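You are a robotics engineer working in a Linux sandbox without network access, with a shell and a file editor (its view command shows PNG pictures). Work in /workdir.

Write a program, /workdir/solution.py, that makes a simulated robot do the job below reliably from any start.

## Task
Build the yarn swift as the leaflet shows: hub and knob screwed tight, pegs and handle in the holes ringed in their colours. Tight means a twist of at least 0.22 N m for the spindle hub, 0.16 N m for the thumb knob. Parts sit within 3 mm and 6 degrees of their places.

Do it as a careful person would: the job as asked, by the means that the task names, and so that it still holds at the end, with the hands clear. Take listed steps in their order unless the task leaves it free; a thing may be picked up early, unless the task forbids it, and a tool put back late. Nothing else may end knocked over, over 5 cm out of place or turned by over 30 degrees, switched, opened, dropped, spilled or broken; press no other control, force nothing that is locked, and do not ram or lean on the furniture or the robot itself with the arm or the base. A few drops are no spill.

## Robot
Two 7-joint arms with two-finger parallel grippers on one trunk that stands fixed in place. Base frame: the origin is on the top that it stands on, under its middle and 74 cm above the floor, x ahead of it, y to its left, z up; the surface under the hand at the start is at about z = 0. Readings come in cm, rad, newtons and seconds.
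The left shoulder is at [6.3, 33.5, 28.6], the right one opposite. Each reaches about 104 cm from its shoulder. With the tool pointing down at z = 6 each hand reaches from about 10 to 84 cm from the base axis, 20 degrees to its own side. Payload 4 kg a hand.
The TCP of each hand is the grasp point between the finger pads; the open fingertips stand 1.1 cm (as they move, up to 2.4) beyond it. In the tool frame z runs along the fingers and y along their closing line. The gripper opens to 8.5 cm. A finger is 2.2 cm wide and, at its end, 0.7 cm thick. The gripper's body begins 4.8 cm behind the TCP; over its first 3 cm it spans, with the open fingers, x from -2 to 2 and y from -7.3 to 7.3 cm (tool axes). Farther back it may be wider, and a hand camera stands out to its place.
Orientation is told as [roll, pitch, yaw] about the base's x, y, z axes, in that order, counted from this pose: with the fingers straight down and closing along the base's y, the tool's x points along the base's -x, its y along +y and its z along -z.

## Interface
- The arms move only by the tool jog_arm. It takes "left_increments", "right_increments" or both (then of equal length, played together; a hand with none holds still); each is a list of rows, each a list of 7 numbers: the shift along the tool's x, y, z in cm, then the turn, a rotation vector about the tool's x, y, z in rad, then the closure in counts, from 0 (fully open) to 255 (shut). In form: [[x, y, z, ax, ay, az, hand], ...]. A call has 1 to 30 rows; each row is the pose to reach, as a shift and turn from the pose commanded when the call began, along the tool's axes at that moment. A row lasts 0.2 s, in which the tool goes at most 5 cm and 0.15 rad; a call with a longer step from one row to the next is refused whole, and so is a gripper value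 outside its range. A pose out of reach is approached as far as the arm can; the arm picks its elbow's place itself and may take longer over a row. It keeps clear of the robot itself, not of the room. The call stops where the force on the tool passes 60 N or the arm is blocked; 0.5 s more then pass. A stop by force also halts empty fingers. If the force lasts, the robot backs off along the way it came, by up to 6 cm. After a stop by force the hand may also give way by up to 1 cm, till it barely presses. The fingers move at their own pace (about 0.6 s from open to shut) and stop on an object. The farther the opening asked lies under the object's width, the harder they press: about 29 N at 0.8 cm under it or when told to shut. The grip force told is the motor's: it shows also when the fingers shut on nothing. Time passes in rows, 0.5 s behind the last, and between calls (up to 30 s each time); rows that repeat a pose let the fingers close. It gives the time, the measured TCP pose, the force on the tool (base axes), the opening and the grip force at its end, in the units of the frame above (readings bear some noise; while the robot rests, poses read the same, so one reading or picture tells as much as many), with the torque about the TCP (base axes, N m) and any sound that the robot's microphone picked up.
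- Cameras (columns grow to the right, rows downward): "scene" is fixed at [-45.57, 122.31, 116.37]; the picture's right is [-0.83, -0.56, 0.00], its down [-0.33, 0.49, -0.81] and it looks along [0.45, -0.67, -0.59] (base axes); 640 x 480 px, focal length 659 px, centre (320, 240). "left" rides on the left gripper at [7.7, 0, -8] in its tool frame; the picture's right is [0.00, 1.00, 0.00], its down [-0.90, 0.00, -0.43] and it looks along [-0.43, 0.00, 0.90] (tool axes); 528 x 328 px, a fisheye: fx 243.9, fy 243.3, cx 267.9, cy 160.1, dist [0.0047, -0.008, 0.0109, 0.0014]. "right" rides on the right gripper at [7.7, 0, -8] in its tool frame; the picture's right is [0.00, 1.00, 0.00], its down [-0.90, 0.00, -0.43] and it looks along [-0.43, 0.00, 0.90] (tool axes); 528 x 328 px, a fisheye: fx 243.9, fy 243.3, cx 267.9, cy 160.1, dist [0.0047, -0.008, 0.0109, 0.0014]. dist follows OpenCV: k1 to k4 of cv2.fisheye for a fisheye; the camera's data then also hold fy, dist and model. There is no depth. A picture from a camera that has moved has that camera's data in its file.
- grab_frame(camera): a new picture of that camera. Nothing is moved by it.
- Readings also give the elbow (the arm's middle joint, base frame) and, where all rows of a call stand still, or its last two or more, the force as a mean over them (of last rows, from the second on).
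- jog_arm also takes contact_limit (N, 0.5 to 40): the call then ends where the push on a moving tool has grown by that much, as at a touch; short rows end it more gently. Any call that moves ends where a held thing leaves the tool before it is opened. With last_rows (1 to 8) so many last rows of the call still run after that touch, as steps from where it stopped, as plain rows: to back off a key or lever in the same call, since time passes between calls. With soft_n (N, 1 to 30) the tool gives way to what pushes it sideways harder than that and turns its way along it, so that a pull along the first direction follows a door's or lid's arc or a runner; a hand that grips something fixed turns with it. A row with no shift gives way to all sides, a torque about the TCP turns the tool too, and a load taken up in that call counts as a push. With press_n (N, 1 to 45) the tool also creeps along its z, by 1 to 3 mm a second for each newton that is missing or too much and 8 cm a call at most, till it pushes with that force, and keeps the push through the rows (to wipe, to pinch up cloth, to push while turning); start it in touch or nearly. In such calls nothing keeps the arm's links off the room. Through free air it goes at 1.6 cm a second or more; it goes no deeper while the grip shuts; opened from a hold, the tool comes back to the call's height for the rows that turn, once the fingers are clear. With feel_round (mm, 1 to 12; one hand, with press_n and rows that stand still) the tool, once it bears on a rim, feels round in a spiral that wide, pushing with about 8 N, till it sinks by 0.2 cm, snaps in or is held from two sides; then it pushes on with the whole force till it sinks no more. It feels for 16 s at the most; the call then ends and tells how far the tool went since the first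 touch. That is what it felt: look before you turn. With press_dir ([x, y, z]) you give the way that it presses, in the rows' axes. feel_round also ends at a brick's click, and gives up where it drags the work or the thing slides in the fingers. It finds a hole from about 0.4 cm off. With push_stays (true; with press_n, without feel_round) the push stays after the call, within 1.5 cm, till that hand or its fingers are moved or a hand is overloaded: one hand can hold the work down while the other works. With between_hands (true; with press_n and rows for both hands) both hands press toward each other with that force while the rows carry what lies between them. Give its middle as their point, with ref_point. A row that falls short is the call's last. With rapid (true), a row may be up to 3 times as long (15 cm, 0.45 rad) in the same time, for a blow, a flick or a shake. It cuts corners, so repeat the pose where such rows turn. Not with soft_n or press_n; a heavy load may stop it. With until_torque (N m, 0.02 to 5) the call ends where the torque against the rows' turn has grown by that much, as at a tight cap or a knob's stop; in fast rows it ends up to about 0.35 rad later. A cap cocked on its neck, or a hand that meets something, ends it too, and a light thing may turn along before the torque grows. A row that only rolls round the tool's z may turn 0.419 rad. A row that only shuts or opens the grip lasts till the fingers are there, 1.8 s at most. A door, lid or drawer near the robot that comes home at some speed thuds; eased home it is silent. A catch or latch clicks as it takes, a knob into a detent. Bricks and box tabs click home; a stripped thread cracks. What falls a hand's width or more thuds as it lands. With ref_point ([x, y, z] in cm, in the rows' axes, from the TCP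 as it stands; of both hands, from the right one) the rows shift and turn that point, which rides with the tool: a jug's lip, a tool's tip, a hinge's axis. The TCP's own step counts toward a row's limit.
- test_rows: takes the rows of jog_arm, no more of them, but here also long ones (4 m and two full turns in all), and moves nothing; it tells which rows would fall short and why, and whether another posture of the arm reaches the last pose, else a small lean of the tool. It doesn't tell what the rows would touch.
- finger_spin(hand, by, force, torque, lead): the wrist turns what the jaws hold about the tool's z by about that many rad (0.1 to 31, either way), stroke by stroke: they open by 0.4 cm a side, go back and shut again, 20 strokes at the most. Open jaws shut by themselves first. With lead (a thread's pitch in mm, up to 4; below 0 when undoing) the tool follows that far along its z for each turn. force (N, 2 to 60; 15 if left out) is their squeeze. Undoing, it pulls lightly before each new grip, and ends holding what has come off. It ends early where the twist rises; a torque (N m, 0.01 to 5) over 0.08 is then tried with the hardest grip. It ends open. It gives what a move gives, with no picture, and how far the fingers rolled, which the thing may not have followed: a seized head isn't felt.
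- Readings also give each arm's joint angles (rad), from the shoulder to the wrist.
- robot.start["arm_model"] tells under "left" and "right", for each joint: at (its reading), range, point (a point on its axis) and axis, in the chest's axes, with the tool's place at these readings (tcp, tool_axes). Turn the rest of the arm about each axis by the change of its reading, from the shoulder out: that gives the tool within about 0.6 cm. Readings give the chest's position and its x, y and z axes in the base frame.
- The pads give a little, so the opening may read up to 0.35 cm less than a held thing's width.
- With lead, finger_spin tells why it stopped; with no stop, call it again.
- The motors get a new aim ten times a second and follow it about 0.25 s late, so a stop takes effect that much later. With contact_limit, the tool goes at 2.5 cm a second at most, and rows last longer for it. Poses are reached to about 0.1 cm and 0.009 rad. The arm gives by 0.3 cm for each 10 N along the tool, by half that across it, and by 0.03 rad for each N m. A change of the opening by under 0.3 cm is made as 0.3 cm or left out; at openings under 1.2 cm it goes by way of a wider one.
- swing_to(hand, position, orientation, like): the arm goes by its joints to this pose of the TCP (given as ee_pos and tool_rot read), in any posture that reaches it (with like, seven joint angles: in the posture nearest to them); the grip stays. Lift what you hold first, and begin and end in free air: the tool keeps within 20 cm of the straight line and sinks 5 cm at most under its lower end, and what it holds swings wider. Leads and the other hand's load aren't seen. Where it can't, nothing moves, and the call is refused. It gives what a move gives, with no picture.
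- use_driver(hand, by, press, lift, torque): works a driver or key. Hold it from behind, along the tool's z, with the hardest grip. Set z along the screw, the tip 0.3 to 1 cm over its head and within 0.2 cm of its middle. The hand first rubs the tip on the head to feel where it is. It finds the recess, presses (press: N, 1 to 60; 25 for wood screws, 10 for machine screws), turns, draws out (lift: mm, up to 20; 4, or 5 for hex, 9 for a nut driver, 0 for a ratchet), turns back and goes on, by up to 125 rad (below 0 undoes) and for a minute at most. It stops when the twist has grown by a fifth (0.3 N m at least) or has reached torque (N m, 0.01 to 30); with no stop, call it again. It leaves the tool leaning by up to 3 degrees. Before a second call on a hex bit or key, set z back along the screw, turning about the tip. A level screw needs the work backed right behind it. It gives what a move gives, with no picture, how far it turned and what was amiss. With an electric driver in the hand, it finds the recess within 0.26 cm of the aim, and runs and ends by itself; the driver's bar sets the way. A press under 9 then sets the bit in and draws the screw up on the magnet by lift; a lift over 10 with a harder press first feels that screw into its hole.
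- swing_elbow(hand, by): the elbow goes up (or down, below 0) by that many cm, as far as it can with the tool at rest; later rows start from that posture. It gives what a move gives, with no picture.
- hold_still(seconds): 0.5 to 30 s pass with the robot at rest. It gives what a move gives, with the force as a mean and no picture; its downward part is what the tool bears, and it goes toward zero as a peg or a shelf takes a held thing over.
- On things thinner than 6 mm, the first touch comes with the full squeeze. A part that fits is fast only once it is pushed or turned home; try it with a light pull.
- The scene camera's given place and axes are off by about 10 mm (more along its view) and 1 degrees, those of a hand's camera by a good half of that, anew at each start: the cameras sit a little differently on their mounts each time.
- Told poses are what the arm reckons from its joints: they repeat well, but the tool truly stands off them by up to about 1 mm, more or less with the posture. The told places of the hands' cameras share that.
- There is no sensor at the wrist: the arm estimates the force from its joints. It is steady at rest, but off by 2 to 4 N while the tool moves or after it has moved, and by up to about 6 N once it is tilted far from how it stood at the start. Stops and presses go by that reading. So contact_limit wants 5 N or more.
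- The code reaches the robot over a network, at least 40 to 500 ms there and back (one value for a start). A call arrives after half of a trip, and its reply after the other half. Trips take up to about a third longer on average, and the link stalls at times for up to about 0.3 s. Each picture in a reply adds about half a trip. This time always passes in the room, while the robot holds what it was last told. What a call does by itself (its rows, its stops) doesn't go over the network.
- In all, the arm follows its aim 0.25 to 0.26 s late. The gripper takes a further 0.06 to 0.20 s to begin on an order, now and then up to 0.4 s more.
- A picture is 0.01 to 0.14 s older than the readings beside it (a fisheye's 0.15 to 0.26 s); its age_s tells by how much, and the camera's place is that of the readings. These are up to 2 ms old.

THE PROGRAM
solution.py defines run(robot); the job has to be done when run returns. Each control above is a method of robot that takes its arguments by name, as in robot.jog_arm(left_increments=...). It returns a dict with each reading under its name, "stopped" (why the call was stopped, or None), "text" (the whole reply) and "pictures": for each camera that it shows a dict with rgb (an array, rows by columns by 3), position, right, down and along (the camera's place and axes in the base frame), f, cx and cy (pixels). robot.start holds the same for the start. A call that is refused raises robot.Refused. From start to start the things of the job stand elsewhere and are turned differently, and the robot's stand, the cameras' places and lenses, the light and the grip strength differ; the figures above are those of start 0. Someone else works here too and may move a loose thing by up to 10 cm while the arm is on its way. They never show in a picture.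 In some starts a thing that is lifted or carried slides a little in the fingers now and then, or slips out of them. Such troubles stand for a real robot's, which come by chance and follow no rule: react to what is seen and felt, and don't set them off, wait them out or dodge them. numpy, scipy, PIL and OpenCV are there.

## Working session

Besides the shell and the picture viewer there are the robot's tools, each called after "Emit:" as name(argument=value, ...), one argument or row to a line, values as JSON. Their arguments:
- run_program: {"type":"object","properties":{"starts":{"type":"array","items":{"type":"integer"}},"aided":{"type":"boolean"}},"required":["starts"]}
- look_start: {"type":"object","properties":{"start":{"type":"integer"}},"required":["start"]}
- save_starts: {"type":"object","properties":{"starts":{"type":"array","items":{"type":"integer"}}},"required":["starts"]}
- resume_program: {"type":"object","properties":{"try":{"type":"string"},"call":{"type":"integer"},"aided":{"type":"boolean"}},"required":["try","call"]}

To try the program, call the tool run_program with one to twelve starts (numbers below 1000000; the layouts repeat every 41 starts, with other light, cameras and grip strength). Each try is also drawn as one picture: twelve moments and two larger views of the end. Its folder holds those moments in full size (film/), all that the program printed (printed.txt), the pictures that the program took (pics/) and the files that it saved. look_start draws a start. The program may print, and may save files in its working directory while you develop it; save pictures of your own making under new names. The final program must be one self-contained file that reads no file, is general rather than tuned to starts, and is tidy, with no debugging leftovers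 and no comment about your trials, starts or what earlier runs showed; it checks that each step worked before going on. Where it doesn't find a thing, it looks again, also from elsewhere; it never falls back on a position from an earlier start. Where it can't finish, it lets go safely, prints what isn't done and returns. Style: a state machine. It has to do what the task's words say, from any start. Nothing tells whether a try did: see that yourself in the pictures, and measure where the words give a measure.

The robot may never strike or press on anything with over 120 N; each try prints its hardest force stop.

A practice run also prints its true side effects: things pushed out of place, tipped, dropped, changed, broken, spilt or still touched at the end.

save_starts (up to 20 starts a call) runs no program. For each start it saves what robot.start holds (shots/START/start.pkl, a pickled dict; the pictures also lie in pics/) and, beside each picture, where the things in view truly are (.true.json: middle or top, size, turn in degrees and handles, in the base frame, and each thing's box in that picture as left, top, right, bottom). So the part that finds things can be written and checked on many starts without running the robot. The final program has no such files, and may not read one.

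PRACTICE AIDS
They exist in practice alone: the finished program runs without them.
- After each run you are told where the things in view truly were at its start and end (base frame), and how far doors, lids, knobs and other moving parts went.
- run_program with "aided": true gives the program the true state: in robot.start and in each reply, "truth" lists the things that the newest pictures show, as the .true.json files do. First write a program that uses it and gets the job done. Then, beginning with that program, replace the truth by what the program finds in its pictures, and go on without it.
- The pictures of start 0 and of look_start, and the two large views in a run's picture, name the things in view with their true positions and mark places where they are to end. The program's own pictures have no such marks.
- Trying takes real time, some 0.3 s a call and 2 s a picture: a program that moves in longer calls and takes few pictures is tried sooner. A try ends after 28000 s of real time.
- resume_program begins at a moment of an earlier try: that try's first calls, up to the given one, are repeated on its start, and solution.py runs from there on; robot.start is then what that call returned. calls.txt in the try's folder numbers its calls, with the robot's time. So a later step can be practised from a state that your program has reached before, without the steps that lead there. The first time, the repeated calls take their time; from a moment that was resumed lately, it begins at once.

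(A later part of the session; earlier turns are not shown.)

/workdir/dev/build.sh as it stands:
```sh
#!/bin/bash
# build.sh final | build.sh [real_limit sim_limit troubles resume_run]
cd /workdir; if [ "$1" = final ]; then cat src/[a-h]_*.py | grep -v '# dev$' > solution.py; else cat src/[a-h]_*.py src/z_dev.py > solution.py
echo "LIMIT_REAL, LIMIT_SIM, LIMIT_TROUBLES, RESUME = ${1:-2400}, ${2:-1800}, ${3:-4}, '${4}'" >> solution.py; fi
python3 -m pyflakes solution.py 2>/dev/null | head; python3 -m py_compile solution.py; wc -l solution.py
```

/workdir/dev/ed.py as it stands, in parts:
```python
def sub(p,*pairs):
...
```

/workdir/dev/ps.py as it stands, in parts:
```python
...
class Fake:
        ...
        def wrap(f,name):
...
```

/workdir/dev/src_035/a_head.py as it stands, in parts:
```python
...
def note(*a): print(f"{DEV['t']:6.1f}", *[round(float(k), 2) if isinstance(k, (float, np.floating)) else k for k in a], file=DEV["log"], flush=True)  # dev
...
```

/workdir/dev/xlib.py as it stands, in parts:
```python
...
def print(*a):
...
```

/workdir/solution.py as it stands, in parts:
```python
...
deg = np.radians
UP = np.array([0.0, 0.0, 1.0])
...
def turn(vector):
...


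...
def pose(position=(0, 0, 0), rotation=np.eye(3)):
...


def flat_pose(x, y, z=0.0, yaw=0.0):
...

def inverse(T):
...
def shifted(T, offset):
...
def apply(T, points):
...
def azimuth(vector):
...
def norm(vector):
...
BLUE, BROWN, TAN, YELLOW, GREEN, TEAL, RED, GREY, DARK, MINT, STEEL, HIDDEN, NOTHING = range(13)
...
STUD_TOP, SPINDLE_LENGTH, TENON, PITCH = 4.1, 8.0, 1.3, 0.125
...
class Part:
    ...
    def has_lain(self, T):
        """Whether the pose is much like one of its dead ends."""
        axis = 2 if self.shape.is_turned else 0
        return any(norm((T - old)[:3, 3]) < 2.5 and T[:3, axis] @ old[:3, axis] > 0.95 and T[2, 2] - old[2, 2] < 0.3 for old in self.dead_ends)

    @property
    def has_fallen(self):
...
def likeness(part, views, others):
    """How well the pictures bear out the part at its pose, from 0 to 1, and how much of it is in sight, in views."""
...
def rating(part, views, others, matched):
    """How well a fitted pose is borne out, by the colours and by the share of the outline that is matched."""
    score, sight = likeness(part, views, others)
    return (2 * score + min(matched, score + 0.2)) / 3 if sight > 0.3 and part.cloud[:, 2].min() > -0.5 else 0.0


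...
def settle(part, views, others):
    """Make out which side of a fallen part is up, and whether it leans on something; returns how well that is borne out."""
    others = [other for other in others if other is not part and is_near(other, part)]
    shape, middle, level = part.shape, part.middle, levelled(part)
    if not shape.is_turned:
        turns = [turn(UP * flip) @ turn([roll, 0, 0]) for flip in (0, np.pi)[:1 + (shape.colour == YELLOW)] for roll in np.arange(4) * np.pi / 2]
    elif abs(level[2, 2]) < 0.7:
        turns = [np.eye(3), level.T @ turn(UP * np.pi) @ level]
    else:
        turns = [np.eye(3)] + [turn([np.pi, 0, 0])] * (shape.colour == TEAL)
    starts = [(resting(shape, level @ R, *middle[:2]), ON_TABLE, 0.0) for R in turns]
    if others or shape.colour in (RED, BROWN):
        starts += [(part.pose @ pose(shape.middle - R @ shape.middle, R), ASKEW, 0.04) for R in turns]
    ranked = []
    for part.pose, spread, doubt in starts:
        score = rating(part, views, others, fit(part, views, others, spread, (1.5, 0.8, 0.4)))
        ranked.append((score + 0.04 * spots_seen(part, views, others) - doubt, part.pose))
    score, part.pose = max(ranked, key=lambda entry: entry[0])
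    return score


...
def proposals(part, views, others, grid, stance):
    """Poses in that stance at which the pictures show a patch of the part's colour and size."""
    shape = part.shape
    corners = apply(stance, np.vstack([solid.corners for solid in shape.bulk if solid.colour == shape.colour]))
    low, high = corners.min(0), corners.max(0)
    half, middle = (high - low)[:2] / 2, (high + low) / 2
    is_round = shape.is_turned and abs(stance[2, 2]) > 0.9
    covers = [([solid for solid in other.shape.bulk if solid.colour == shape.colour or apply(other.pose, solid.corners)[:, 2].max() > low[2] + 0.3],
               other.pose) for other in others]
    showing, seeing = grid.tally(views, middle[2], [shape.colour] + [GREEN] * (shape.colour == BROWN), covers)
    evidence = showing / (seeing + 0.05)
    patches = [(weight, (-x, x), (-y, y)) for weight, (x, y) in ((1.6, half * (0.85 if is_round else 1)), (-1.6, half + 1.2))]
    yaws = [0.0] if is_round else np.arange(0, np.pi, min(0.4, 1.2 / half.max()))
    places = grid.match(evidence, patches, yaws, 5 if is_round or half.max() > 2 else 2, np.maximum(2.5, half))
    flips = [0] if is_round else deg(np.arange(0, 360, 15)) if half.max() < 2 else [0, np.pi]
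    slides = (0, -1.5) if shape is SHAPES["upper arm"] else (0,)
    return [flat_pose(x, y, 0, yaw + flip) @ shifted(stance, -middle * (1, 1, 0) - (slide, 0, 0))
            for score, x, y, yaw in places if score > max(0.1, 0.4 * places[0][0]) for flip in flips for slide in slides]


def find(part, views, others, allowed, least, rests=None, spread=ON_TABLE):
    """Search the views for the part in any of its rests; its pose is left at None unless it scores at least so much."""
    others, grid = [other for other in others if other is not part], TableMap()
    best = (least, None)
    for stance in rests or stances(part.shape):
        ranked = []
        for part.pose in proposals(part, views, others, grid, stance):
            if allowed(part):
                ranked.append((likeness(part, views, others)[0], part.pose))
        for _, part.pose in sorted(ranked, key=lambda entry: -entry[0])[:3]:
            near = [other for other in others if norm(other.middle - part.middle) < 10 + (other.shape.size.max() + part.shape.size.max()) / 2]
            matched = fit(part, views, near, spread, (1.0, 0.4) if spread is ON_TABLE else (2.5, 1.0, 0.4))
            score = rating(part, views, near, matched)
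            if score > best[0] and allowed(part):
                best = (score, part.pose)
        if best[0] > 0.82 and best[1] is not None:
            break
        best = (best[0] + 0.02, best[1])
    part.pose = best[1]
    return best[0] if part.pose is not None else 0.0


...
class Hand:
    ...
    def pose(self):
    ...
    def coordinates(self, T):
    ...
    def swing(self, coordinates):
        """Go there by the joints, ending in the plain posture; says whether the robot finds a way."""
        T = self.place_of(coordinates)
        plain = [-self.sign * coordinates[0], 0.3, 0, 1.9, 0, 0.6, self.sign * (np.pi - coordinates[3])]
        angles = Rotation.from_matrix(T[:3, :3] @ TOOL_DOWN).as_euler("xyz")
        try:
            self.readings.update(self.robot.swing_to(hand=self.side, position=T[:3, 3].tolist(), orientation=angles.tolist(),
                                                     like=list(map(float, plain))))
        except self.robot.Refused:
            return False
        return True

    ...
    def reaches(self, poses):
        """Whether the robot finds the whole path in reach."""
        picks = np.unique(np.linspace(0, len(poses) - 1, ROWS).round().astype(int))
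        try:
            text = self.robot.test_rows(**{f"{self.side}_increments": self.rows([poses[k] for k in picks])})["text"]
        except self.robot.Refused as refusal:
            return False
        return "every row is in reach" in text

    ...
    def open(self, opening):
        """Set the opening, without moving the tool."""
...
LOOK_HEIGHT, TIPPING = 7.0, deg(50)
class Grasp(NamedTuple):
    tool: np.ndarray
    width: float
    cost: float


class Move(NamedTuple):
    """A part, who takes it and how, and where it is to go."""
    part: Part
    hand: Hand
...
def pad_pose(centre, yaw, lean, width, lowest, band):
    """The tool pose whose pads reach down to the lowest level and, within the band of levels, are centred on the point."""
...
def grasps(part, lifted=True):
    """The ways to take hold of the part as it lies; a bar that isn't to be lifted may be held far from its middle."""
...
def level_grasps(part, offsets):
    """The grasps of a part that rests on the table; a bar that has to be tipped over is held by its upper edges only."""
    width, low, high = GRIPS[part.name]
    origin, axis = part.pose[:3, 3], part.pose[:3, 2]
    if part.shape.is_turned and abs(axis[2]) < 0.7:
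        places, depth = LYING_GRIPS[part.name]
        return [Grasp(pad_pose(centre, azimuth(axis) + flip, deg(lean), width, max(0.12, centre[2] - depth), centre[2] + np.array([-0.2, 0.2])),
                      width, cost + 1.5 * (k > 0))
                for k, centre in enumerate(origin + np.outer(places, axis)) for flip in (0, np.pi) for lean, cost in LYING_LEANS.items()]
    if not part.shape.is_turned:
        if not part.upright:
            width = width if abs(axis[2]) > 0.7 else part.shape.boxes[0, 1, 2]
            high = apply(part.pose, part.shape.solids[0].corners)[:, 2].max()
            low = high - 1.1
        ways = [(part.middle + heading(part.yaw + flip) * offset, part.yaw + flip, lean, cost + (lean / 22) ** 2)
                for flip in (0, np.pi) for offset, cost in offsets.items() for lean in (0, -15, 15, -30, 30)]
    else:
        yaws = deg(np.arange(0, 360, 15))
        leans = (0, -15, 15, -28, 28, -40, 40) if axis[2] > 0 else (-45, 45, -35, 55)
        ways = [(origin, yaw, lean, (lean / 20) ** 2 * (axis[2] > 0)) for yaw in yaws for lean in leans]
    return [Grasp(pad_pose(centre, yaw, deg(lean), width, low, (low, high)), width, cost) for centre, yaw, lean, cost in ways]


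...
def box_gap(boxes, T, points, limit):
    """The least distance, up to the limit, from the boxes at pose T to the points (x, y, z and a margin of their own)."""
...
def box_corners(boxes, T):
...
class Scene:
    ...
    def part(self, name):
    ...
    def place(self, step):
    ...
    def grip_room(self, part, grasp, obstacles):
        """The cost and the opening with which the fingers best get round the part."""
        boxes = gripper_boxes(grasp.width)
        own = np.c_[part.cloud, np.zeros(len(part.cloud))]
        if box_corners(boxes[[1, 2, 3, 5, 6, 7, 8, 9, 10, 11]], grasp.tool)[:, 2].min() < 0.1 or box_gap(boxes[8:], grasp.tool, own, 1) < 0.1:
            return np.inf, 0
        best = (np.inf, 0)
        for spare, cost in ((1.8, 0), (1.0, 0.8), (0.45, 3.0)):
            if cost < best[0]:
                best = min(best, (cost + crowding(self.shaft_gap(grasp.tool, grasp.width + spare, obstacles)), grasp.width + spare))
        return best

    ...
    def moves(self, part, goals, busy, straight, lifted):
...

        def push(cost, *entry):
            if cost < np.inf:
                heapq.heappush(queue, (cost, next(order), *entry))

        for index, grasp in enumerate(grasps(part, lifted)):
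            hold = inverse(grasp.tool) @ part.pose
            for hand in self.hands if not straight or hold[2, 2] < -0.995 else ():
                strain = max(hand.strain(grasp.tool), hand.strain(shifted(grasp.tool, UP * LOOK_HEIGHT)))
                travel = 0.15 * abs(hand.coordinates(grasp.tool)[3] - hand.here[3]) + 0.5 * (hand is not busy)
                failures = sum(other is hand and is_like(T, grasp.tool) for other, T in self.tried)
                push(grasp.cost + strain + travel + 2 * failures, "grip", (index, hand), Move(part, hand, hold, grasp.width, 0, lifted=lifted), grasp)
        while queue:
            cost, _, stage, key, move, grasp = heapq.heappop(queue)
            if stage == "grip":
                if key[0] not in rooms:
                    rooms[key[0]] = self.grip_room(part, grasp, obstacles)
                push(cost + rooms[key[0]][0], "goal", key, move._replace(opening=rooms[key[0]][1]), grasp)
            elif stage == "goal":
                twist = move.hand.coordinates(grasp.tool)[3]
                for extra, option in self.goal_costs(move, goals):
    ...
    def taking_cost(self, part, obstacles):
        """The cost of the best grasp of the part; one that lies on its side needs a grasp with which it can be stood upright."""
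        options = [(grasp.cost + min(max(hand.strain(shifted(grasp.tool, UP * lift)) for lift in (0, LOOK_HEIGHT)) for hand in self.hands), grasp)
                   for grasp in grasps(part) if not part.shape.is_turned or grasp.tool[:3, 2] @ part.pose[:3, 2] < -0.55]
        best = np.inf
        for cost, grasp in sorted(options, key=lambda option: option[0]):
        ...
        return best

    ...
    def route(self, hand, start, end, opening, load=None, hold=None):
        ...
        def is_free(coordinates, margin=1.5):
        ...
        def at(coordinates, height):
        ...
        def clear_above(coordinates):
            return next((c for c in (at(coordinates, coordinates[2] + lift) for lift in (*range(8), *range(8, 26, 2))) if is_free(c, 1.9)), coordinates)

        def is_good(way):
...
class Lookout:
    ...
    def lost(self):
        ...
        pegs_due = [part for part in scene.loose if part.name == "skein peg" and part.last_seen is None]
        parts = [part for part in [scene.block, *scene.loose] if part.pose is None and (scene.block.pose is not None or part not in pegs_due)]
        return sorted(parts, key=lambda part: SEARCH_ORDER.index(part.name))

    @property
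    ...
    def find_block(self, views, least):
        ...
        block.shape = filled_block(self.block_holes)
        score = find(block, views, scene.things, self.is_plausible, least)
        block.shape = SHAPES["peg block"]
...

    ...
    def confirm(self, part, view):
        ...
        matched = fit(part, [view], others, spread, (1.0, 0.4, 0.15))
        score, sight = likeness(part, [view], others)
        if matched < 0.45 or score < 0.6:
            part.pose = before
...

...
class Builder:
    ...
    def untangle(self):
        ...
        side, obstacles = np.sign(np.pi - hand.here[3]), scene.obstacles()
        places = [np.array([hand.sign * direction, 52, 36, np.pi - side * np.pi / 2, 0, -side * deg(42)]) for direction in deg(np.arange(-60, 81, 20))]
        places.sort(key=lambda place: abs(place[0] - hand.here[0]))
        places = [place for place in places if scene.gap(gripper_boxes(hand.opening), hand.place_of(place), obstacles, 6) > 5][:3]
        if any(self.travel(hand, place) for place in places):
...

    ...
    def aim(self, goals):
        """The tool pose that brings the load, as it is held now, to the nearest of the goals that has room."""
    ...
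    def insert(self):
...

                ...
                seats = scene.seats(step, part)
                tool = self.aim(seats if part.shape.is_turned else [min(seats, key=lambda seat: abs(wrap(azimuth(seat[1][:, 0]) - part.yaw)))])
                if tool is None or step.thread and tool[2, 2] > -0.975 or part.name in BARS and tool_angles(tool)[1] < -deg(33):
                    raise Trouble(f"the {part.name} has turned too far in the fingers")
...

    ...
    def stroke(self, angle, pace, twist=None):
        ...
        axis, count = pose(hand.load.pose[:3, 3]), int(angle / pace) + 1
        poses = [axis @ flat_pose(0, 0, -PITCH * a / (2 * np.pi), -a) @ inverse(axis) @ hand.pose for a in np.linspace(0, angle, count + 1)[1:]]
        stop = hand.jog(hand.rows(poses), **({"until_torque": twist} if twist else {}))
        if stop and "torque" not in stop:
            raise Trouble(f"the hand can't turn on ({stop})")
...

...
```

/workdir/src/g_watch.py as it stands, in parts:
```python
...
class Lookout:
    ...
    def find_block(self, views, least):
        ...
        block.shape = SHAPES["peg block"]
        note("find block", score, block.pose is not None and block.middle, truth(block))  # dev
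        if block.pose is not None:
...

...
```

```bash
cd /workdir/dev; cat > e41.py <<'E'
from ed import *
sub('c_vision','''        return any(norm((T - old)[:3, 3]) < 2.5 and T[:3, axis] @ old[:3, axis] > 0.95 and T[2, 2] - old[2, 2] < 0.3 for old in self.dead_ends)
''','''        return any(norm((T - old)[:3, 3]) < 2.5 and T[:3, axis] @ old[:3, axis] > 0.95 and T[2, 2] - old[2, 2] < 0.3
                   for old in self.dead_ends)
''')
sub('d_find','''        turns = [turn(UP * flip) @ turn([roll, 0, 0]) for flip in (0, np.pi)[:1 + (shape.colour == YELLOW)] for roll in np.arange(4) * np.pi / 2]
''','''        flips = (0, np.pi)[:1 + (shape.colour == YELLOW)]
        turns = [turn(UP * flip) @ turn([roll, 0, 0]) for flip in flips for roll in np.arange(4) * np.pi / 2]
''','''    covers = [([solid for solid in other.shape.bulk if solid.colour == shape.colour or apply(other.pose, solid.corners)[:, 2].max() > low[2] + 0.3],
               other.pose) for other in others]
''','''    covers = [([solid for solid in other.shape.bulk
                if solid.colour == shape.colour or apply(other.pose, solid.corners)[:, 2].max() > low[2] + 0.3], other.pose)
              for other in others]
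''','''            near = [other for other in others if norm(other.middle - part.middle) < 10 + (other.shape.size.max() + part.shape.size.max()) / 2]
''','''            near = [other for other in others
                    if norm(other.middle - part.middle) < 10 + (other.shape.size.max() + part.shape.size.max()) / 2]
''')
sub('e_hand','''        except self.robot.Refused as refusal:
            note("test_rows refused", refusal)  # dev
''','''        except self.robot.Refused:
            note("test_rows refused")  # dev
''')
sub('f_plan','''        return [Grasp(pad_pose(centre, azimuth(axis) + flip, deg(lean), width, max(0.12, centre[2] - depth), centre[2] + np.array([-0.2, 0.2])),
                      width, cost + 1.5 * (k > 0))
''','''        return [Grasp(pad_pose(centre, azimuth(axis) + flip, deg(lean), width, max(0.12, centre[2] - depth),
                               (centre[2] - 0.2, centre[2] + 0.2)), width, cost + 1.5 * (k > 0))
''','''        if box_corners(boxes[[1, 2, 3, 5, 6, 7, 8, 9, 10, 11]], grasp.tool)[:, 2].min() < 0.1 or box_gap(boxes[8:], grasp.tool, own, 1) < 0.1:
''','''        but_tips = np.delete(boxes, (0, 4), 0)
        if box_corners(but_tips, grasp.tool)[:, 2].min() < 0.1 or box_gap(boxes[8:], grasp.tool, own, 1) < 0.1:
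''','''                push(grasp.cost + strain + travel + 2 * failures, "grip", (index, hand), Move(part, hand, hold, grasp.width, 0, lifted=lifted), grasp)
''','''                move = Move(part, hand, hold, grasp.width, 0, lifted=lifted)
                push(grasp.cost + strain + travel + 2 * failures, "grip", (index, hand), move, grasp)
''','''        options = [(grasp.cost + min(max(hand.strain(shifted(grasp.tool, UP * lift)) for lift in (0, LOOK_HEIGHT)) for hand in self.hands), grasp)
                   for grasp in grasps(part) if not part.shape.is_turned or grasp.tool[:3, 2] @ part.pose[:3, 2] < -0.55]
''','''        options = [(grasp.cost + min(grasp.strain(hand) for hand in self.hands), grasp)
                   for grasp in grasps(part) if not part.shape.is_turned or grasp.tool[:3, 2] @ part.pose[:3, 2] < -0.55]
''','''                strain = max(hand.strain(grasp.tool), hand.strain(shifted(grasp.tool, UP * LOOK_HEIGHT)))
''','',
'push(grasp.cost + strain + travel','push(grasp.cost + grasp.strain(hand) + travel',
'''    width: float
    cost: float

''','''    width: float
    cost: float

    def strain(self, hand):
        return max(hand.strain(shifted(self.tool, UP * lift)) for lift in (0, LOOK_HEIGHT))

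''','''            return next((c for c in (at(coordinates, coordinates[2] + lift) for lift in (*range(8), *range(8, 26, 2))) if is_free(c, 1.9)), coordinates)
''','''            raised = (at(coordinates, coordinates[2] + lift) for lift in (*range(8), *range(8, 26, 2)))
            return next((c for c in raised if is_free(c, 1.9)), coordinates)
''')
sub('g_watch','''        parts = [part for part in [scene.block, *scene.loose] if part.pose is None and (scene.block.pose is not None or part not in pegs_due)]
''','''        parts = [part for part in [scene.block, *scene.loose]
                 if part.pose is None and (scene.block.pose is not None or part not in pegs_due)]
''','''        score = find(block, views''','''        find(block, views''','''note("find block", score, ''','''note("find block", ''',
'''        score, sight = likeness(part, [view], others)
        note("confirm", part.name, "matched", matched, "like", score, "sight", sight, ''','''        score = likeness(part, [view], others)[0]
        note("confirm", part.name, "matched", matched, "like", score, ''',
'''        score, sight = likeness(part, views, others)
        note("   sits", part.name, part.pose[:3, 3] - place[:3, 3], "matched", matched, "like", score, sight, ''','''        score = likeness(part, views, others)[0]
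        note("   sits", part.name, part.pose[:3, 3] - place[:3, 3], "matched", matched, "like", score, ''')
sub('h_build','''        places = [np.array([hand.sign * direction, 52, 36, np.pi - side * np.pi / 2, 0, -side * deg(42)]) for direction in deg(np.arange(-60, 81, 20))]
''','''        places = [np.array([hand.sign * direction, 52, 36, np.pi - side * np.pi / 2, 0, -side * deg(42)])
                  for direction in deg(np.arange(-60, 81, 20))]
''','''                tool = self.aim(seats if part.shape.is_turned else [min(seats, key=lambda seat: abs(wrap(azimuth(seat[1][:, 0]) - part.yaw)))])
''','''                if not part.shape.is_turned:
                    seats = [min(seats, key=lambda seat: abs(wrap(azimuth(seat[1][:, 0]) - part.yaw)))]
                tool = self.aim(seats)
''','''        poses = [axis @ flat_pose(0, 0, -PITCH * a / (2 * np.pi), -a) @ inverse(axis) @ hand.pose for a in np.linspace(0, angle, count + 1)[1:]]
''','''        poses = [axis @ flat_pose(0, 0, -PITCH * a / (2 * np.pi), -a) @ inverse(axis) @ hand.pose
                 for a in np.linspace(0, angle, count + 1)[1:]]
''')
E
python3 e41.py; cd ..; dev/build.sh final; cat > dev/lint.py <<'E'
import ast,builtins,re
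s=open('/workdir/solution.py').read()
t=ast.parse(s)
G={x.id for n in t.body if isinstance(n,(ast.Assign,)) for x in ast.walk(n.targets[0]) if isinstance(x,ast.Name)}|{n.name for n in t.body if isinstance(n,(ast.FunctionDef,ast.ClassDef))}|{(a.asname or a.name) for n in t.body if isinstance(n,(ast.Import,ast.ImportFrom)) for a in n.names}
for g in G:
    if len(re.findall(r'\b%s\b'%g,s))<2: print('unused global',g)
G|=set(dir(builtins))
def funcs(body):
    for n in body:
        if isinstance(n,ast.FunctionDef): yield n
        elif isinstance(n,ast.ClassDef): yield from funcs(n.body)
for f in funcs(t.body):
    st={x.id for x in ast.walk(f) if isinstance(x,ast.Name) and isinstance(x.ctx,ast.Store)}|{x.name for x in ast.walk(f) if isinstance(x,ast.ExceptHandler) and x.name}
    ar={a.arg for x in ast.walk(f) if isinstance(x,ast.arguments) for a in x.args+[x.vararg,x.kwarg] if a}|{x.name for x in ast.walk(f) if isinstance(x,ast.FunctionDef)}
    ld={x.id for x in ast.walk(f) if isinstance(x,ast.Name) and isinstance(x.ctx,ast.Load)}
    if st-ld-{'_'}: print('unused local',f.name,st-ld-{'_'})
    if ld-st-ar-G: print('UNDEFINED',f.name,ld-st-ar-G)
for i,l in enumerate(s.split('\n')):
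    if len(l)>140: print(i+1,len(l))
E
python3 dev/lint.py; cd dev; OMP_NUM_THREADS=1 timeout 100 python3 ps.py n 1 0 3 7 12 2>&1 | tail -6
```

```text
2484 solution.py
0 OK  635s/9 spind> thumb>  
3 OK  574s/7 spind>  
7 OK  609s/8 thumb> spind>  
12 OK  553s/7 spind>  
```

Emit:
run_program(
  starts=[30,31,32,33,34,35,36,37,38,39,40],
  aided=false,
)

```text
start 30: the program ran to its end; ended at 1224 s after 621 calls; force stops 0; side effects: none; picture: runs/040_start30/film.png
truly, at the start (base frame, cm): studded foot bar middle [38.2, -1.8, 2.1], turned -62.0 degrees; cross foot bar middle [24.2, 25.6, 1.4], turned 8.0 degrees; bearing ring middle [27.1, 15.4, 0.4], turned 3.0 degrees; bearing ring middle [34.0, 14.0, 0.4], turned 165.0 degrees; lower arm middle [34.0, 33.5, 1.1], turned 0.0 degrees; upper arm middle [41.2, -18.0, 1.1], turned 0.0 degrees; skein peg middle [25.2, -28.0, 5.8], turned -2.0 degrees; skein peg middle [29.7, -28.2, 5.8], turned -2.0 degrees; skein peg middle [34.2, -28.4, 5.8], turned -2.0 degrees; skein peg middle [38.7, -28.5, 5.8], turned -2.0 degrees; winding handle middle [26.8, 5.4, 2.7], turned 103.0 degrees; spindle hub middle [30.4, 46.8, 1.8], turned -139.0 degrees; thumb knob middle [18.7, -39.4, 1.2], turned 125.0 degrees; yarn swift leaflet middle [60.6, 9.0, 13.3], turned -90.0 degrees; peg block middle [29.7, -28.2, 1.2], turned -92.0 degrees
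truly, at the end (base frame, cm): studded foot bar middle [29.3, -0.7, 2.1], turned 43.0 degrees; cross foot bar middle [29.2, -0.7, 1.4], turned -47.0 degrees; lower arm middle [29.3, -0.7, 7.6], turned -137.0 degrees; upper arm middle [29.3, -0.7, 7.6], turned -47.0 degrees; skein peg middle [37.8, -9.9, 12.1], turned 10.0 degrees; skein peg middle [20.7, 8.4, 12.1], turned 9.0 degrees; skein peg middle [38.4, 7.8, 12.1], turned 47.0 degrees; skein peg middle [20.1, -9.3, 12.1], turned 46.0 degrees; winding handle middle [42.0, -14.3, 10.0], turned 146.0 degrees; spindle hub middle [29.3, -0.7, 6.7], turned 85.0 degrees; thumb knob middle [29.3, -0.7, 10.7], turned 169.0 degrees
PICK: the fingers found 0.0 cm where the bearing ring is 3.1 cm wide
PICK: the bearing ring isn't where it was
CARRY: found no way to carry the thumb knob
The yarn swift is built.

start 31: the program ran to its end; ended at 911 s after 526 calls; force stops 0; side effects: none; picture: runs/040_start31/film.png
truly, at the start (base frame, cm): studded foot bar middle [30.3, -7.8, 2.1], turned -10.0 degrees; cross foot bar middle [24.7, 3.9, 1.4], turned -10.0 degrees; bearing ring middle [18.1, 25.3, 0.4], turned 39.0 degrees; bearing ring middle [44.5, 36.6, 0.4], turned 109.0 degrees; lower arm middle [46.6, 23.4, 1.1], turned -3.0 degrees; upper arm middle [34.4, -30.6, 1.1], turned 1.0 degrees; skein peg middle [29.1, -41.0, 5.8], turned -3.0 degrees; skein peg middle [33.6, -41.3, 5.8], turned -3.0 degrees; skein peg middle [38.1, -41.5, 5.8], turned -3.0 degrees; skein peg middle [42.5, -41.8, 5.8], turned -3.0 degrees; winding handle middle [22.7, -37.0, 2.7], turned -83.0 degrees; spindle hub middle [49.7, -4.2, 1.8], turned 72.0 degrees; thumb knob middle [36.6, -22.6, 1.2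], turned -171.0 degrees; yarn swift leaflet middle [65.4, -3.0, 13.3], turned -90.0 degrees; peg block middle [33.6, -41.3, 1.2], turned -93.0 degrees
truly, at the end (base frame, cm): studded foot bar middle [31.1, -8.2, 2.1], turned -14.0 degrees; cross foot bar middle [31.0, -8.3, 1.4], turned -104.0 degrees; bearing ring middle [31.0, -8.3, 9.1], turned 51.0 degrees; lower arm middle [31.0, -8.3, 7.6], turned -14.0 degrees; upper arm middle [31.0, -8.3, 7.6], turned 76.0 degrees; skein peg middle [18.9, -5.2, 12.1], turned 86.0 degrees; skein peg middle [43.1, -11.3, 12.1], turned 45.0 degrees; skein peg middle [34.1, 3.8, 12.1], turned 60.0 degrees; skein peg middle [28.0, -20.4, 12.1], turned 45.0 degrees; winding handle middle [35.6, 9.8, 10.0], turned -55.0 degrees; spindle hub middle [31.1, -8.2, 6.7], turned -150.0 degrees; thumb knob middle [31.1, -8.2, 10.7], turned -169.0 degrees; felt needle pad middle [28.5, 81.0, 0.8], turned 0.0 degrees; yarn cone middle [25.5, 89.5, 3.2], turned 0.0 degrees; yarn cone middle [34.0, 89.5, 3.2], turned 0.0 degrees; peg block middle [33.5, -41.3, 1.2], turned -93.0 degrees
CARRY: the bearing ring slipped out of the fingers
The yarn swift is built.

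start 32: the program ran to its end; ended at 994 s after 562 calls; force stops 0; side effects: none; picture: runs/040_start32/film.png
truly, at the start (base frame, cm): studded foot bar middle [21.8, 7.0, 2.1], turned -78.0 degrees; cross foot bar middle [35.6, 34.5, 1.4], turned 178.0 degrees; bearing ring middle [18.3, 27.2, 0.4], turned -14.0 degrees; bearing ring middle [42.2, 44.1, 0.4], turned -56.0 degrees; lower arm middle [36.9, 55.7, 1.1], turned -173.0 degrees; upper arm middle [41.4, -13.8, 1.1], turned 1.0 degrees; skein peg middle [27.9, -28.2, 5.8], turned 26.0 degrees; skein peg middle [31.9, -26.2, 5.8], turned 26.0 degrees; skein peg middle [36.0, -24.2, 5.8], turned 26.0 degrees; skein peg middle [40.0, -22.2, 5.8], turned 26.0 degrees; winding handle middle [28.8, -23.7, 2.7], turned 45.0 degrees; spindle hub middle [51.2, 42.8, 1.8], turned -6.0 degrees; thumb knob middle [38.5, 5.4, 1.2], turned 103.0 degrees; yarn swift leaflet middle [64.5, 15.7, 13.3], turned -96.0 degrees; peg block middle [31.9, -26.2, 1.2], turned -64.0 degrees
truly, at the end (base frame, cm): studded foot bar middle [26.5, 6.8, 2.1], turned -133.0 degrees; cross foot bar middle [26.5, 6.7, 1.4], turned 137.0 degrees; lower arm middle [26.5, 6.8, 7.6], turned 47.0 degrees; upper arm middle [26.4, 6.8, 7.6], turned -43.0 degrees; skein peg middle [17.3, 15.4, 12.1], turned -15.0 degrees; skein peg middle [35.6, -1.8, 12.1], turned 46.0 degrees; skein peg middle [17.9, -2.3, 12.1], turned 17.0 degrees; skein peg middle [35.0, 15.9, 12.1], turned 60.0 degrees; winding handle middle [40.0, -6.0, 10.0], turned 58.0 degrees; spindle hub middle [26.5, 6.8, 6.7], turned 160.0 degrees; thumb knob middle [26.5, 6.8, 10.7], turned 119.0 degrees; felt needle pad middle [28.5,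 96.0, 0.8], turned 0.0 degrees
The yarn swift is built.

start 33: the program ran to its end; ended at 1043 s after 549 calls; force stops 0; side effects: none; picture: runs/040_start33/film.png
truly, at the start (base frame, cm): studded foot bar middle [36.1, -12.7, 2.1], turned 155.0 degrees; cross foot bar middle [35.7, 3.6, 1.4], turned 1.0 degrees; bearing ring middle [17.9, -5.7, 0.4], turned -173.0 degrees; bearing ring middle [14.1, 11.1, 0.4], turned -175.0 degrees; lower arm middle [24.8, 30.9, 1.1], turned -90.0 degrees; upper arm middle [37.6, -37.4, 1.1], turned 178.0 degrees; skein peg middle [35.2, -45.3, 5.8], turned 4.0 degrees; skein peg middle [39.7, -45.1, 5.8], turned 4.0 degrees; skein peg middle [44.2, -44.8, 5.8], turned 4.0 degrees; skein peg middle [48.7, -44.5, 5.8], turned 4.0 degrees; winding handle middle [25.0, -47.0, 2.7], turned 94.0 degrees; spindle hub middle [47.2, 16.1, 1.8], turned -164.0 degrees; thumb knob middle [18.9, -17.4, 1.2], turned 97.0 degrees; yarn swift leaflet middle [65.2, -6.1, 13.3], turned -94.0 degrees; peg block middle [39.7, -45.1, 1.2], turned -86.0 degrees
truly, at the end (base frame, cm): studded foot bar middle [32.5, -3.5, 2.1], turned -174.0 degrees; cross foot bar middle [32.5, -3.5, 1.4], turned -84.0 degrees; bearing ring middle [32.6, -3.5, 9.1], turned 153.0 degrees; lower arm middle [32.6, -3.5, 7.6], turned -177.0 degrees; upper arm middle [32.6, -3.5, 7.6], turned -87.0 degrees; skein peg middle [20.1, -4.3, 12.1], turned 88.0 degrees; skein peg middle [33.2, -16.0, 12.1], turned 36.0 degrees; winding handle middle [33.5, -22.1, 10.0], turned 154.0 degrees; spindle hub middle [32.5, -3.5, 6.7], turned -124.0 degrees; thumb knob middle [32.5, -3.5, 10.7], turned -124.0 degrees; peg block middle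 [39.7, -45.1, 1.2], turned -87.0 degrees
The yarn swift is built.

start 34: the program ran to its end; ended at 1326 s after 633 calls; force stops 0; side effects: none; picture: runs/040_start34/film.png
truly, at the start (base frame, cm): studded foot bar middle [31.9, 3.5, 2.1], turned 9.0 degrees; cross foot bar middle [30.5, 22.2, 1.4], turned 172.0 degrees; bearing ring middle [36.1, 36.0, 0.4], turned 167.0 degrees; bearing ring middle [29.6, 51.2, 0.4], turned -117.0 degrees; lower arm middle [36.8, 29.7, 1.1], turned -1.0 degrees; upper arm middle [33.3, -20.2, 1.1], turned 21.0 degrees; skein peg middle [23.0, -37.3, 5.8], turned -6.0 degrees; skein peg middle [27.5, -37.8, 5.8], turned -6.0 degrees; skein peg middle [32.0, -38.3, 5.8], turned -6.0 degrees; skein peg middle [36.4, -38.7, 5.8], turned -6.0 degrees; winding handle middle [18.5, -4.0, 2.7], turned -177.0 degrees; spindle hub middle [22.7, 37.3, 1.8], turned 147.0 degrees; thumb knob middle [49.5, 4.9, 1.2], turned -120.0 degrees; yarn swift leaflet middle [65.8, 2.1, 13.3], turned -88.0 degrees; peg block middle [27.5, -37.8, 1.2], turned -96.0 degrees
truly, at the end (base frame, cm): studded foot bar middle [31.7, 0.9, 2.1], turned 74.0 degrees; cross foot bar middle [31.8, 0.8, 1.4], turned 164.0 degrees; bearing ring middle [31.8, 0.9, 9.1], turned 154.0 degrees; lower arm middle [31.8, 0.9, 7.6], turned -106.0 degrees; upper arm middle [31.8, 0.9, 7.6], turned -16.0 degrees; skein peg middle [35.3, 12.9, 12.1], turned 38.0 degrees; skein peg middle [28.3, -11.1, 12.1], turned 52.0 degrees; skein peg middle [43.8, -2.6, 12.1], turned 41.0 degrees; skein peg middle [19.8, 4.3, 12.1], turned 69.0 degrees; winding handle middle [49.7, -4.2, 10.0], turned 153.0 degrees; spindle hub middle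 [31.7, 0.9, 6.7], turned -36.0 degrees; thumb knob middle [31.7, 0.9, 10.7], turned -125.0 degrees; felt needle pad middle [28.5, 86.0, 0.8], turned 0.0 degrees; yarn cone middle [25.5, 94.5, 3.2], turned 0.0 degrees; yarn cone middle [34.0, 94.5, 3.2], turned 0.0 degrees; peg block middle [27.5, -37.8, 1.2], turned -97.0 degrees
The yarn swift is built.

start 35: the program ran to its end; ended at 1128 s after 581 calls; force stops 0; side effects: none; picture: runs/040_start35/film.png
truly, at the start (base frame, cm): studded foot bar middle [29.9, -10.1, 2.1], turned 163.0 degrees; cross foot bar middle [35.5, 18.2, 1.4], turned 179.0 degrees; bearing ring middle [45.3, 31.1, 0.4], turned 127.0 degrees; bearing ring middle [28.5, 5.5, 0.4], turned 57.0 degrees; lower arm middle [30.7, 24.3, 1.1], turned -179.0 degrees; upper arm middle [48.8, -31.5, 1.1], turned -171.0 degrees; skein peg middle [29.1, -41.2, 5.8], turned 1.0 degrees; skein peg middle [33.6, -41.1, 5.8], turned 1.0 degrees; skein peg middle [38.1, -41.0, 5.8], turned 1.0 degrees; skein peg middle [42.6, -41.0, 5.8], turned 1.0 degrees; winding handle middle [37.8, -23.2, 2.7], turned -53.0 degrees; spindle hub middle [36.7, 7.2, 1.8], turned -76.0 degrees; thumb knob middle [15.1, -31.6, 1.2], turned -55.0 degrees; yarn swift leaflet middle [64.7, 2.8, 13.3], turned -87.0 degrees; peg block middle [33.6, -41.1, 1.2], turned -89.0 degrees
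truly, at the end (base frame, cm): studded foot bar middle [35.8, -8.8, 2.1], turned -127.0 degrees; cross foot bar middle [35.8, -8.8, 1.4], turned 143.0 degrees; bearing ring middle [35.8, -8.8, 9.1], turned 80.0 degrees; lower arm middle [35.8, -8.8, 7.6], turned -127.0 degrees; upper arm middle [35.8, -8.8, 7.6], turned 143.0 degrees; skein peg middle [43.3, 1.2, 12.1], turned 64.0 degrees; skein peg middle [28.3, -18.8, 12.1], turned 46.0 degrees; skein peg middle [25.8, -1.3, 12.1], turned 80.0 degrees; skein peg middle [45.8, -16.4, 12.1], turned 33.0 degrees; winding handle middle [21.0, 2.4, 10.0], turned 37.0 degrees; spindle hub middle [35.8, -8.8, 6.7], turned 125.0 degrees; thumb knob middle [35.8, -8.8, 10.7], turned -42.0 degrees; felt needle pad middle [28.5, 81.0, 0.8], turned 0.0 degrees; yarn cone middle [25.5, 89.5, 3.2], turned 0.0 degrees; peg block middle [33.6, -41.0, 1.2], turned -89.0 degrees; yarn cone middle [25.5, 98.0, 3.2], turned 0.0 degrees
The yarn swift is built.

start 36: the program ran to its end; ended at 960 s after 539 calls; force stops 0; side effects: none; picture: runs/040_start36/film.png
truly, at the start (base frame, cm): studded foot bar middle [28.7, 8.1, 2.1], turned 90.0 degrees; cross foot bar middle [9.8, 9.4, 1.4], turned 81.0 degrees; bearing ring middle [22.4, 29.3, 0.4], turned -6.0 degrees; bearing ring middle [35.9, 35.6, 0.4], turned -11.0 degrees; lower arm middle [18.4, 45.3, 1.1], turned 173.0 degrees; upper arm middle [10.6, -8.4, 1.1], turned -1.0 degrees; skein peg middle [24.8, -15.8, 5.8], turned -6.0 degrees; skein peg middle [29.2, -16.2, 5.8], turned -6.0 degrees; skein peg middle [33.7, -16.7, 5.8], turned -6.0 degrees; skein peg middle [38.2, -17.1, 5.8], turned -6.0 degrees; winding handle middle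 [22.9, -0.1, 2.7], turned 159.0 degrees; spindle hub middle [37.2, 22.6, 1.8], turned 126.0 degrees; thumb knob middle [14.3, -25.0, 1.2], turned -157.0 degrees; yarn swift leaflet middle [61.3, 27.1, 13.3], turned -89.0 degrees; peg block middle [29.2, -16.2, 1.2], turned -96.0 degrees
truly, at the end (base frame, cm): studded foot bar middle [30.9, 8.4, 2.1], turned 125.0 degrees; cross foot bar middle [30.9, 8.4, 1.4], turned 37.0 degrees; bearing ring middle [30.9, 8.4, 9.1], turned -57.0 degrees; lower arm middle [30.9, 8.4, 7.6], turned 127.0 degrees; upper arm middle [30.9, 8.4, 7.6], turned 37.0 degrees; skein peg middle [20.9, 0.9, 12.1], turned -10.0 degrees; skein peg middle [40.9, 15.8, 12.1], turned 10.0 degrees; skein peg middle [38.4, -1.6, 12.1], turned 10.0 degrees; skein peg middle [23.3, 18.3, 12.1], turned 40.0 degrees; winding handle middle [45.8, 19.5, 10.0], turned 144.0 degrees; spindle hub middle [30.9, 8.4, 6.7], turned -175.0 degrees; thumb knob middle [30.9, 8.4, 10.7], turned -157.0 degrees
The yarn swift is built.

start 37: the program ran to its end; ended at 947 s after 534 calls; force stops 0; side effects: none; picture: runs/040_start37/film.png
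truly, at the start (base frame, cm): studded foot bar middle [20.9, 9.4, 2.1], turned 13.0 degrees; cross foot bar middle [27.2, 30.3, 1.4], turned 1.0 degrees; bearing ring middle [39.0, 10.3, 0.4], turned 73.0 degrees; bearing ring middle [48.8, 15.6, 0.4], turned -28.0 degrees; lower arm middle [32.7, 44.6, 1.1], turned 0.0 degrees; upper arm middle [40.9, -14.8, 1.1], turned 180.0 degrees; skein peg middle [34.2, -23.5, 5.8], turned 10.0 degrees; skein peg middle [38.6, -22.7, 5.8], turned 10.0 degrees; skein peg middle [43.0, -21.9, 5.8], turned 10.0 degrees; skein peg middle [47.4, -21.1, 5.8], turned 10.0 degrees; winding handle middle [52.6, -0.9, 2.7], turned 92.0 degrees; spindle hub middle [33.4, 54.8, 1.8], turned -57.0 degrees; thumb knob middle [39.1, 4.3, 1.2], turned -136.0 degrees; yarn swift leaflet middle [66.2, 10.9, 13.3], turned -89.0 degrees; peg block middle [38.6, -22.7, 1.2], turned -80.0 degrees
truly, at the end (base frame, cm): studded foot bar middle [24.6, 7.7, 2.1], turned 49.0 degrees; cross foot bar middle [24.6, 7.7, 1.4], turned -40.0 degrees; bearing ring middle [24.5, 7.7, 9.1], turned -57.0 degrees; lower arm middle [24.5, 7.7, 7.6], turned -130.0 degrees; upper arm middle [24.5, 7.7, 7.6], turned -40.0 degrees; skein peg middle [14.9, 15.7, 12.1], turned 72.0 degrees; skein peg middle [16.4, -1.8, 12.1], turned 79.0 degrees; skein peg middle [32.5, 17.3, 12.1], turned 58.0 degrees; skein peg middle [34.2, -0.3, 12.1], turned 44.0 degrees; winding handle middle [38.8, -4.2, 10.0], turned 93.0 degrees; spindle hub middle [24.6, 7.7, 6.7], turned 141.0 degrees; thumb knob middle [24.6, 7.7, 10.7], turned -131.0 degrees; felt needle pad middle [28.5, 96.0, 0.8], turned 0.0 degrees
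The yarn swift is built.

start 38: the program ran to its end; ended at 1029 s after 599 calls; force stops 0; side effects: none; picture: runs/040_start38/film.png
truly, at the start (base frame, cm): studded foot bar middle [23.2, 19.4, 2.1], turned 11.0 degrees; cross foot bar middle [28.2, 30.2, 1.4], turned 13.0 degrees; bearing ring middle [51.9, 45.6, 0.4], turned -71.0 degrees; bearing ring middle [43.2, 16.2, 0.4], turned 1.0 degrees; lower arm middle [23.0, 46.1, 1.1], turned -175.0 degrees; upper arm middle [42.5, -4.6, 1.1], turned 2.0 degrees; skein peg middle [40.3, -13.8, 5.8], turned 5.0 degrees; skein peg middle [44.8, -13.4, 5.8], turned 5.0 degrees; skein peg middle [49.3, -13.0, 5.8], turned 5.0 degrees; skein peg middle [53.8, -12.6, 5.8], turned 5.0 degrees; winding handle middle [31.1, 1.8, 2.7], turned 34.0 degrees; spindle hub middle [28.8, 61.4, 1.8], turned -153.0 degrees; thumb knob middle [19.4, -17.0, 1.2], turned 6.0 degrees; yarn swift leaflet middle [66.6, 24.1, 13.3], turned -90.0 degrees; peg block middle [44.8, -13.4, 1.2], turned -85.0 degrees
truly, at the end (base frame, cm): studded foot bar middle [30.2, 14.2, 2.1], turned 58.0 degrees; cross foot bar middle [30.2, 14.2, 1.4], turned -32.0 degrees; bearing ring middle [30.2, 14.2, 9.1], turned -132.0 degrees; lower arm middle [30.2, 14.3, 7.6], turned 56.0 degrees; upper arm middle [30.2, 14.3, 7.6], turned -34.0 degrees; skein peg middle [19.8, 21.2, 12.1], turned 49.0 degrees; skein peg middle [37.2, 24.6, 12.1], turned 33.0 degrees; skein peg middle [23.3, 3.9, 12.1], turned -11.0 degrees; skein peg middle [40.6, 7.3, 12.1], turned 39.0 degrees; winding handle middle [45.7, 3.9, 10.0], turned 64.0 degrees; spindle hub middle [30.2, 14.2, 6.7], turned 138.0 degrees; thumb knob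 middle [30.2, 14.2, 10.7], turned 74.0 degrees
The yarn swift is built.

start 39: the program ran to its end; ended at 1018 s after 519 calls; force stops 0; side effects: none; picture: runs/040_start39/film.png
truly, at the start (base frame, cm): studded foot bar middle [31.7, 21.9, 2.1], turned -97.0 degrees; cross foot bar middle [43.5, 6.0, 1.4], turned 111.0 degrees; bearing ring middle [38.5, 50.9, 0.4], turned -160.0 degrees; bearing ring middle [45.8, 30.8, 0.4], turned -54.0 degrees; lower arm middle [32.3, 40.2, 1.1], turned -2.0 degrees; upper arm middle [35.3, -15.0, 1.1], turned 5.0 degrees; skein peg middle [25.4, -24.9, 5.8], turned 9.0 degrees; skein peg middle [29.8, -24.2, 5.8], turned 9.0 degrees; skein peg middle [34.3, -23.6, 5.8], turned 9.0 degrees; skein peg middle [38.7, -22.9, 5.8], turned 9.0 degrees; winding handle middle [20.2, -0.2, 2.7], turned -53.0 degrees; spindle hub middle [30.1, 49.9, 1.8], turned -68.0 degrees; thumb knob middle [18.0, 19.2, 1.2], turned -142.0 degrees; peg block middle [29.8, -24.2, 1.2], turned -81.0 degrees; yarn swift leaflet middle [65.5, 12.5, 13.3], turned -89.0 degrees
truly, at the end (base frame, cm): studded foot bar middle [31.5, 14.0, 2.1], turned -68.0 degrees; cross foot bar middle [31.5, 13.9, 1.4], turned 22.0 degrees; bearing ring middle [31.5, 14.0, 9.1], turned 138.0 degrees; lower arm middle [31.5, 13.9, 7.6], turned -69.0 degrees; upper arm middle [31.5, 13.9, 7.6], turned 21.0 degrees; skein peg middle [19.8, 9.5, 12.1], turned 25.0 degrees; skein peg middle [43.2, 18.4, 12.1], turned 55.0 degrees; skein peg middle [27.0, 25.6, 12.1], turned 50.0 degrees; skein peg middle [36.0, 2.2, 12.1], turned 35.0 degrees; winding handle middle [48.8, 20.5, 10.0], turned -5.0 degrees; spindle hub middle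 [31.5, 14.0, 6.7], turned 110.0 degrees; thumb knob middle [31.5, 14.0, 10.7], turned -158.0 degrees; felt needle pad middle [28.5, 96.0, 0.8], turned 0.0 degrees
The yarn swift is built.

start 40: the program ran to its end; ended at 1296 s after 605 calls; force stops 0; side effects: none; picture: runs/040_start40/film.png
truly, at the start (base frame, cm): studded foot bar middle [13.1, 14.1, 2.1], turned -5.0 degrees; cross foot bar middle [29.0, 35.0, 1.4], turned 44.0 degrees; bearing ring middle [46.3, 35.2, 0.4], turned -160.0 degrees; bearing ring middle [47.7, 21.0, 0.4], turned -173.0 degrees; lower arm middle [32.2, 50.3, 1.1], turned 5.0 degrees; upper arm middle [39.0, -5.7, 1.1], turned -2.0 degrees; skein peg middle [32.2, -12.3, 5.8], turned 2.0 degrees; skein peg middle [36.7, -12.2, 5.8], turned 2.0 degrees; skein peg middle [41.2, -12.1, 5.8], turned 2.0 degrees; skein peg middle [45.7, -11.9, 5.8], turned 2.0 degrees; winding handle middle [51.8, -0.6, 2.7], turned 92.0 degrees; spindle hub middle [28.8, 64.2, 1.8], turned 30.0 degrees; thumb knob middle [22.3, -23.3, 1.2], turned -56.0 degrees; yarn swift leaflet middle [64.8, 23.9, 13.3], turned -87.0 degrees; peg block middle [36.7, -12.2, 1.2], turned -88.0 degrees
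truly, at the end (base frame, cm): studded foot bar middle [28.3, 11.8, 2.1], turned 42.0 degrees; cross foot bar middle [28.3, 11.8, 1.4], turned 132.0 degrees; bearing ring middle [28.4, 11.8, 9.1], turned 155.0 degrees; lower arm middle [28.4, 11.8, 7.6], turned -140.0 degrees; upper arm middle [28.4, 11.8, 7.6], turned -50.0 degrees; skein peg middle [20.3, 21.3, 12.1], turned 33.0 degrees; skein peg middle [37.9, 19.9, 12.1], turned 33.0 degrees; skein peg middle [18.8, 3.7, 12.1], turned -16.0 degrees; skein peg middle [36.5, 2.2, 12.1], turned 3.0 degrees; winding handle middle [40.4, -2.5, 10.0], turned 93.0 degrees; spindle hub middle [28.3, 11.8, 6.7], turned 121.0 degrees; thumb knob middle [28.3, 11.8, 10.7], turned -30.0 degrees
PICK: the fingers met something 1.9 cm above the studded foot bar
CARRY: the upper arm slipped out of the fingers
The yarn swift is built.
```

```bash
cd /workdir; cp solution.py dev/final_040.py; rm -rf dev/src_040; cp -r src dev/src_040; ls runs/040_start33 runs/040_start33/film; ls runs/040_start33/pics | tail -6; ls runs/040_start33/pics | wc -l; python3 - <<'E'
import glob,cv2,numpy as np
rows=[]
for s in range(30,41):
    f=sorted(glob.glob(f'/workdir/runs/040_start{s}/pics/*.png')+glob.glob(f'/workdir/runs/040_start{s}/pics/*.jpg'))
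    f=[x for x in f if 'scene' not in x][-2:]
    ims=[cv2.imread(x) for x in f]
    for i in ims: cv2.putText(i,str(s),(5,25),0,0.9,(0,255,255),2)
    rows+=ims
rows+= [rows[0]*0]*2
cv2.imwrite('/workdir/dev/a.png',np.vstack([np.hstack(rows[k:k+4]) for k in range(0,12,4)]))
cv2.imwrite('/workdir/dev/b.png',np.vstack([np.hstack(rows[k:k+4]) for k in range(12,24,4)]))
E
```

```text
runs/040_start33:
calls.txt
film
film.png
pics
printed.txt
solution.py

runs/040_start33/film:
00_0s.png
01_52s.png
02_90s.png
03_115s.png
04_171s.png
05_247s.png
06_346s.png
07_489s.png
08_677s.png
09_800s.png
10_938s.png
11_1043s.png
592_right.json
592_right.png
596_right.json
596_right.png
599_right.json
599_right.png
170
```

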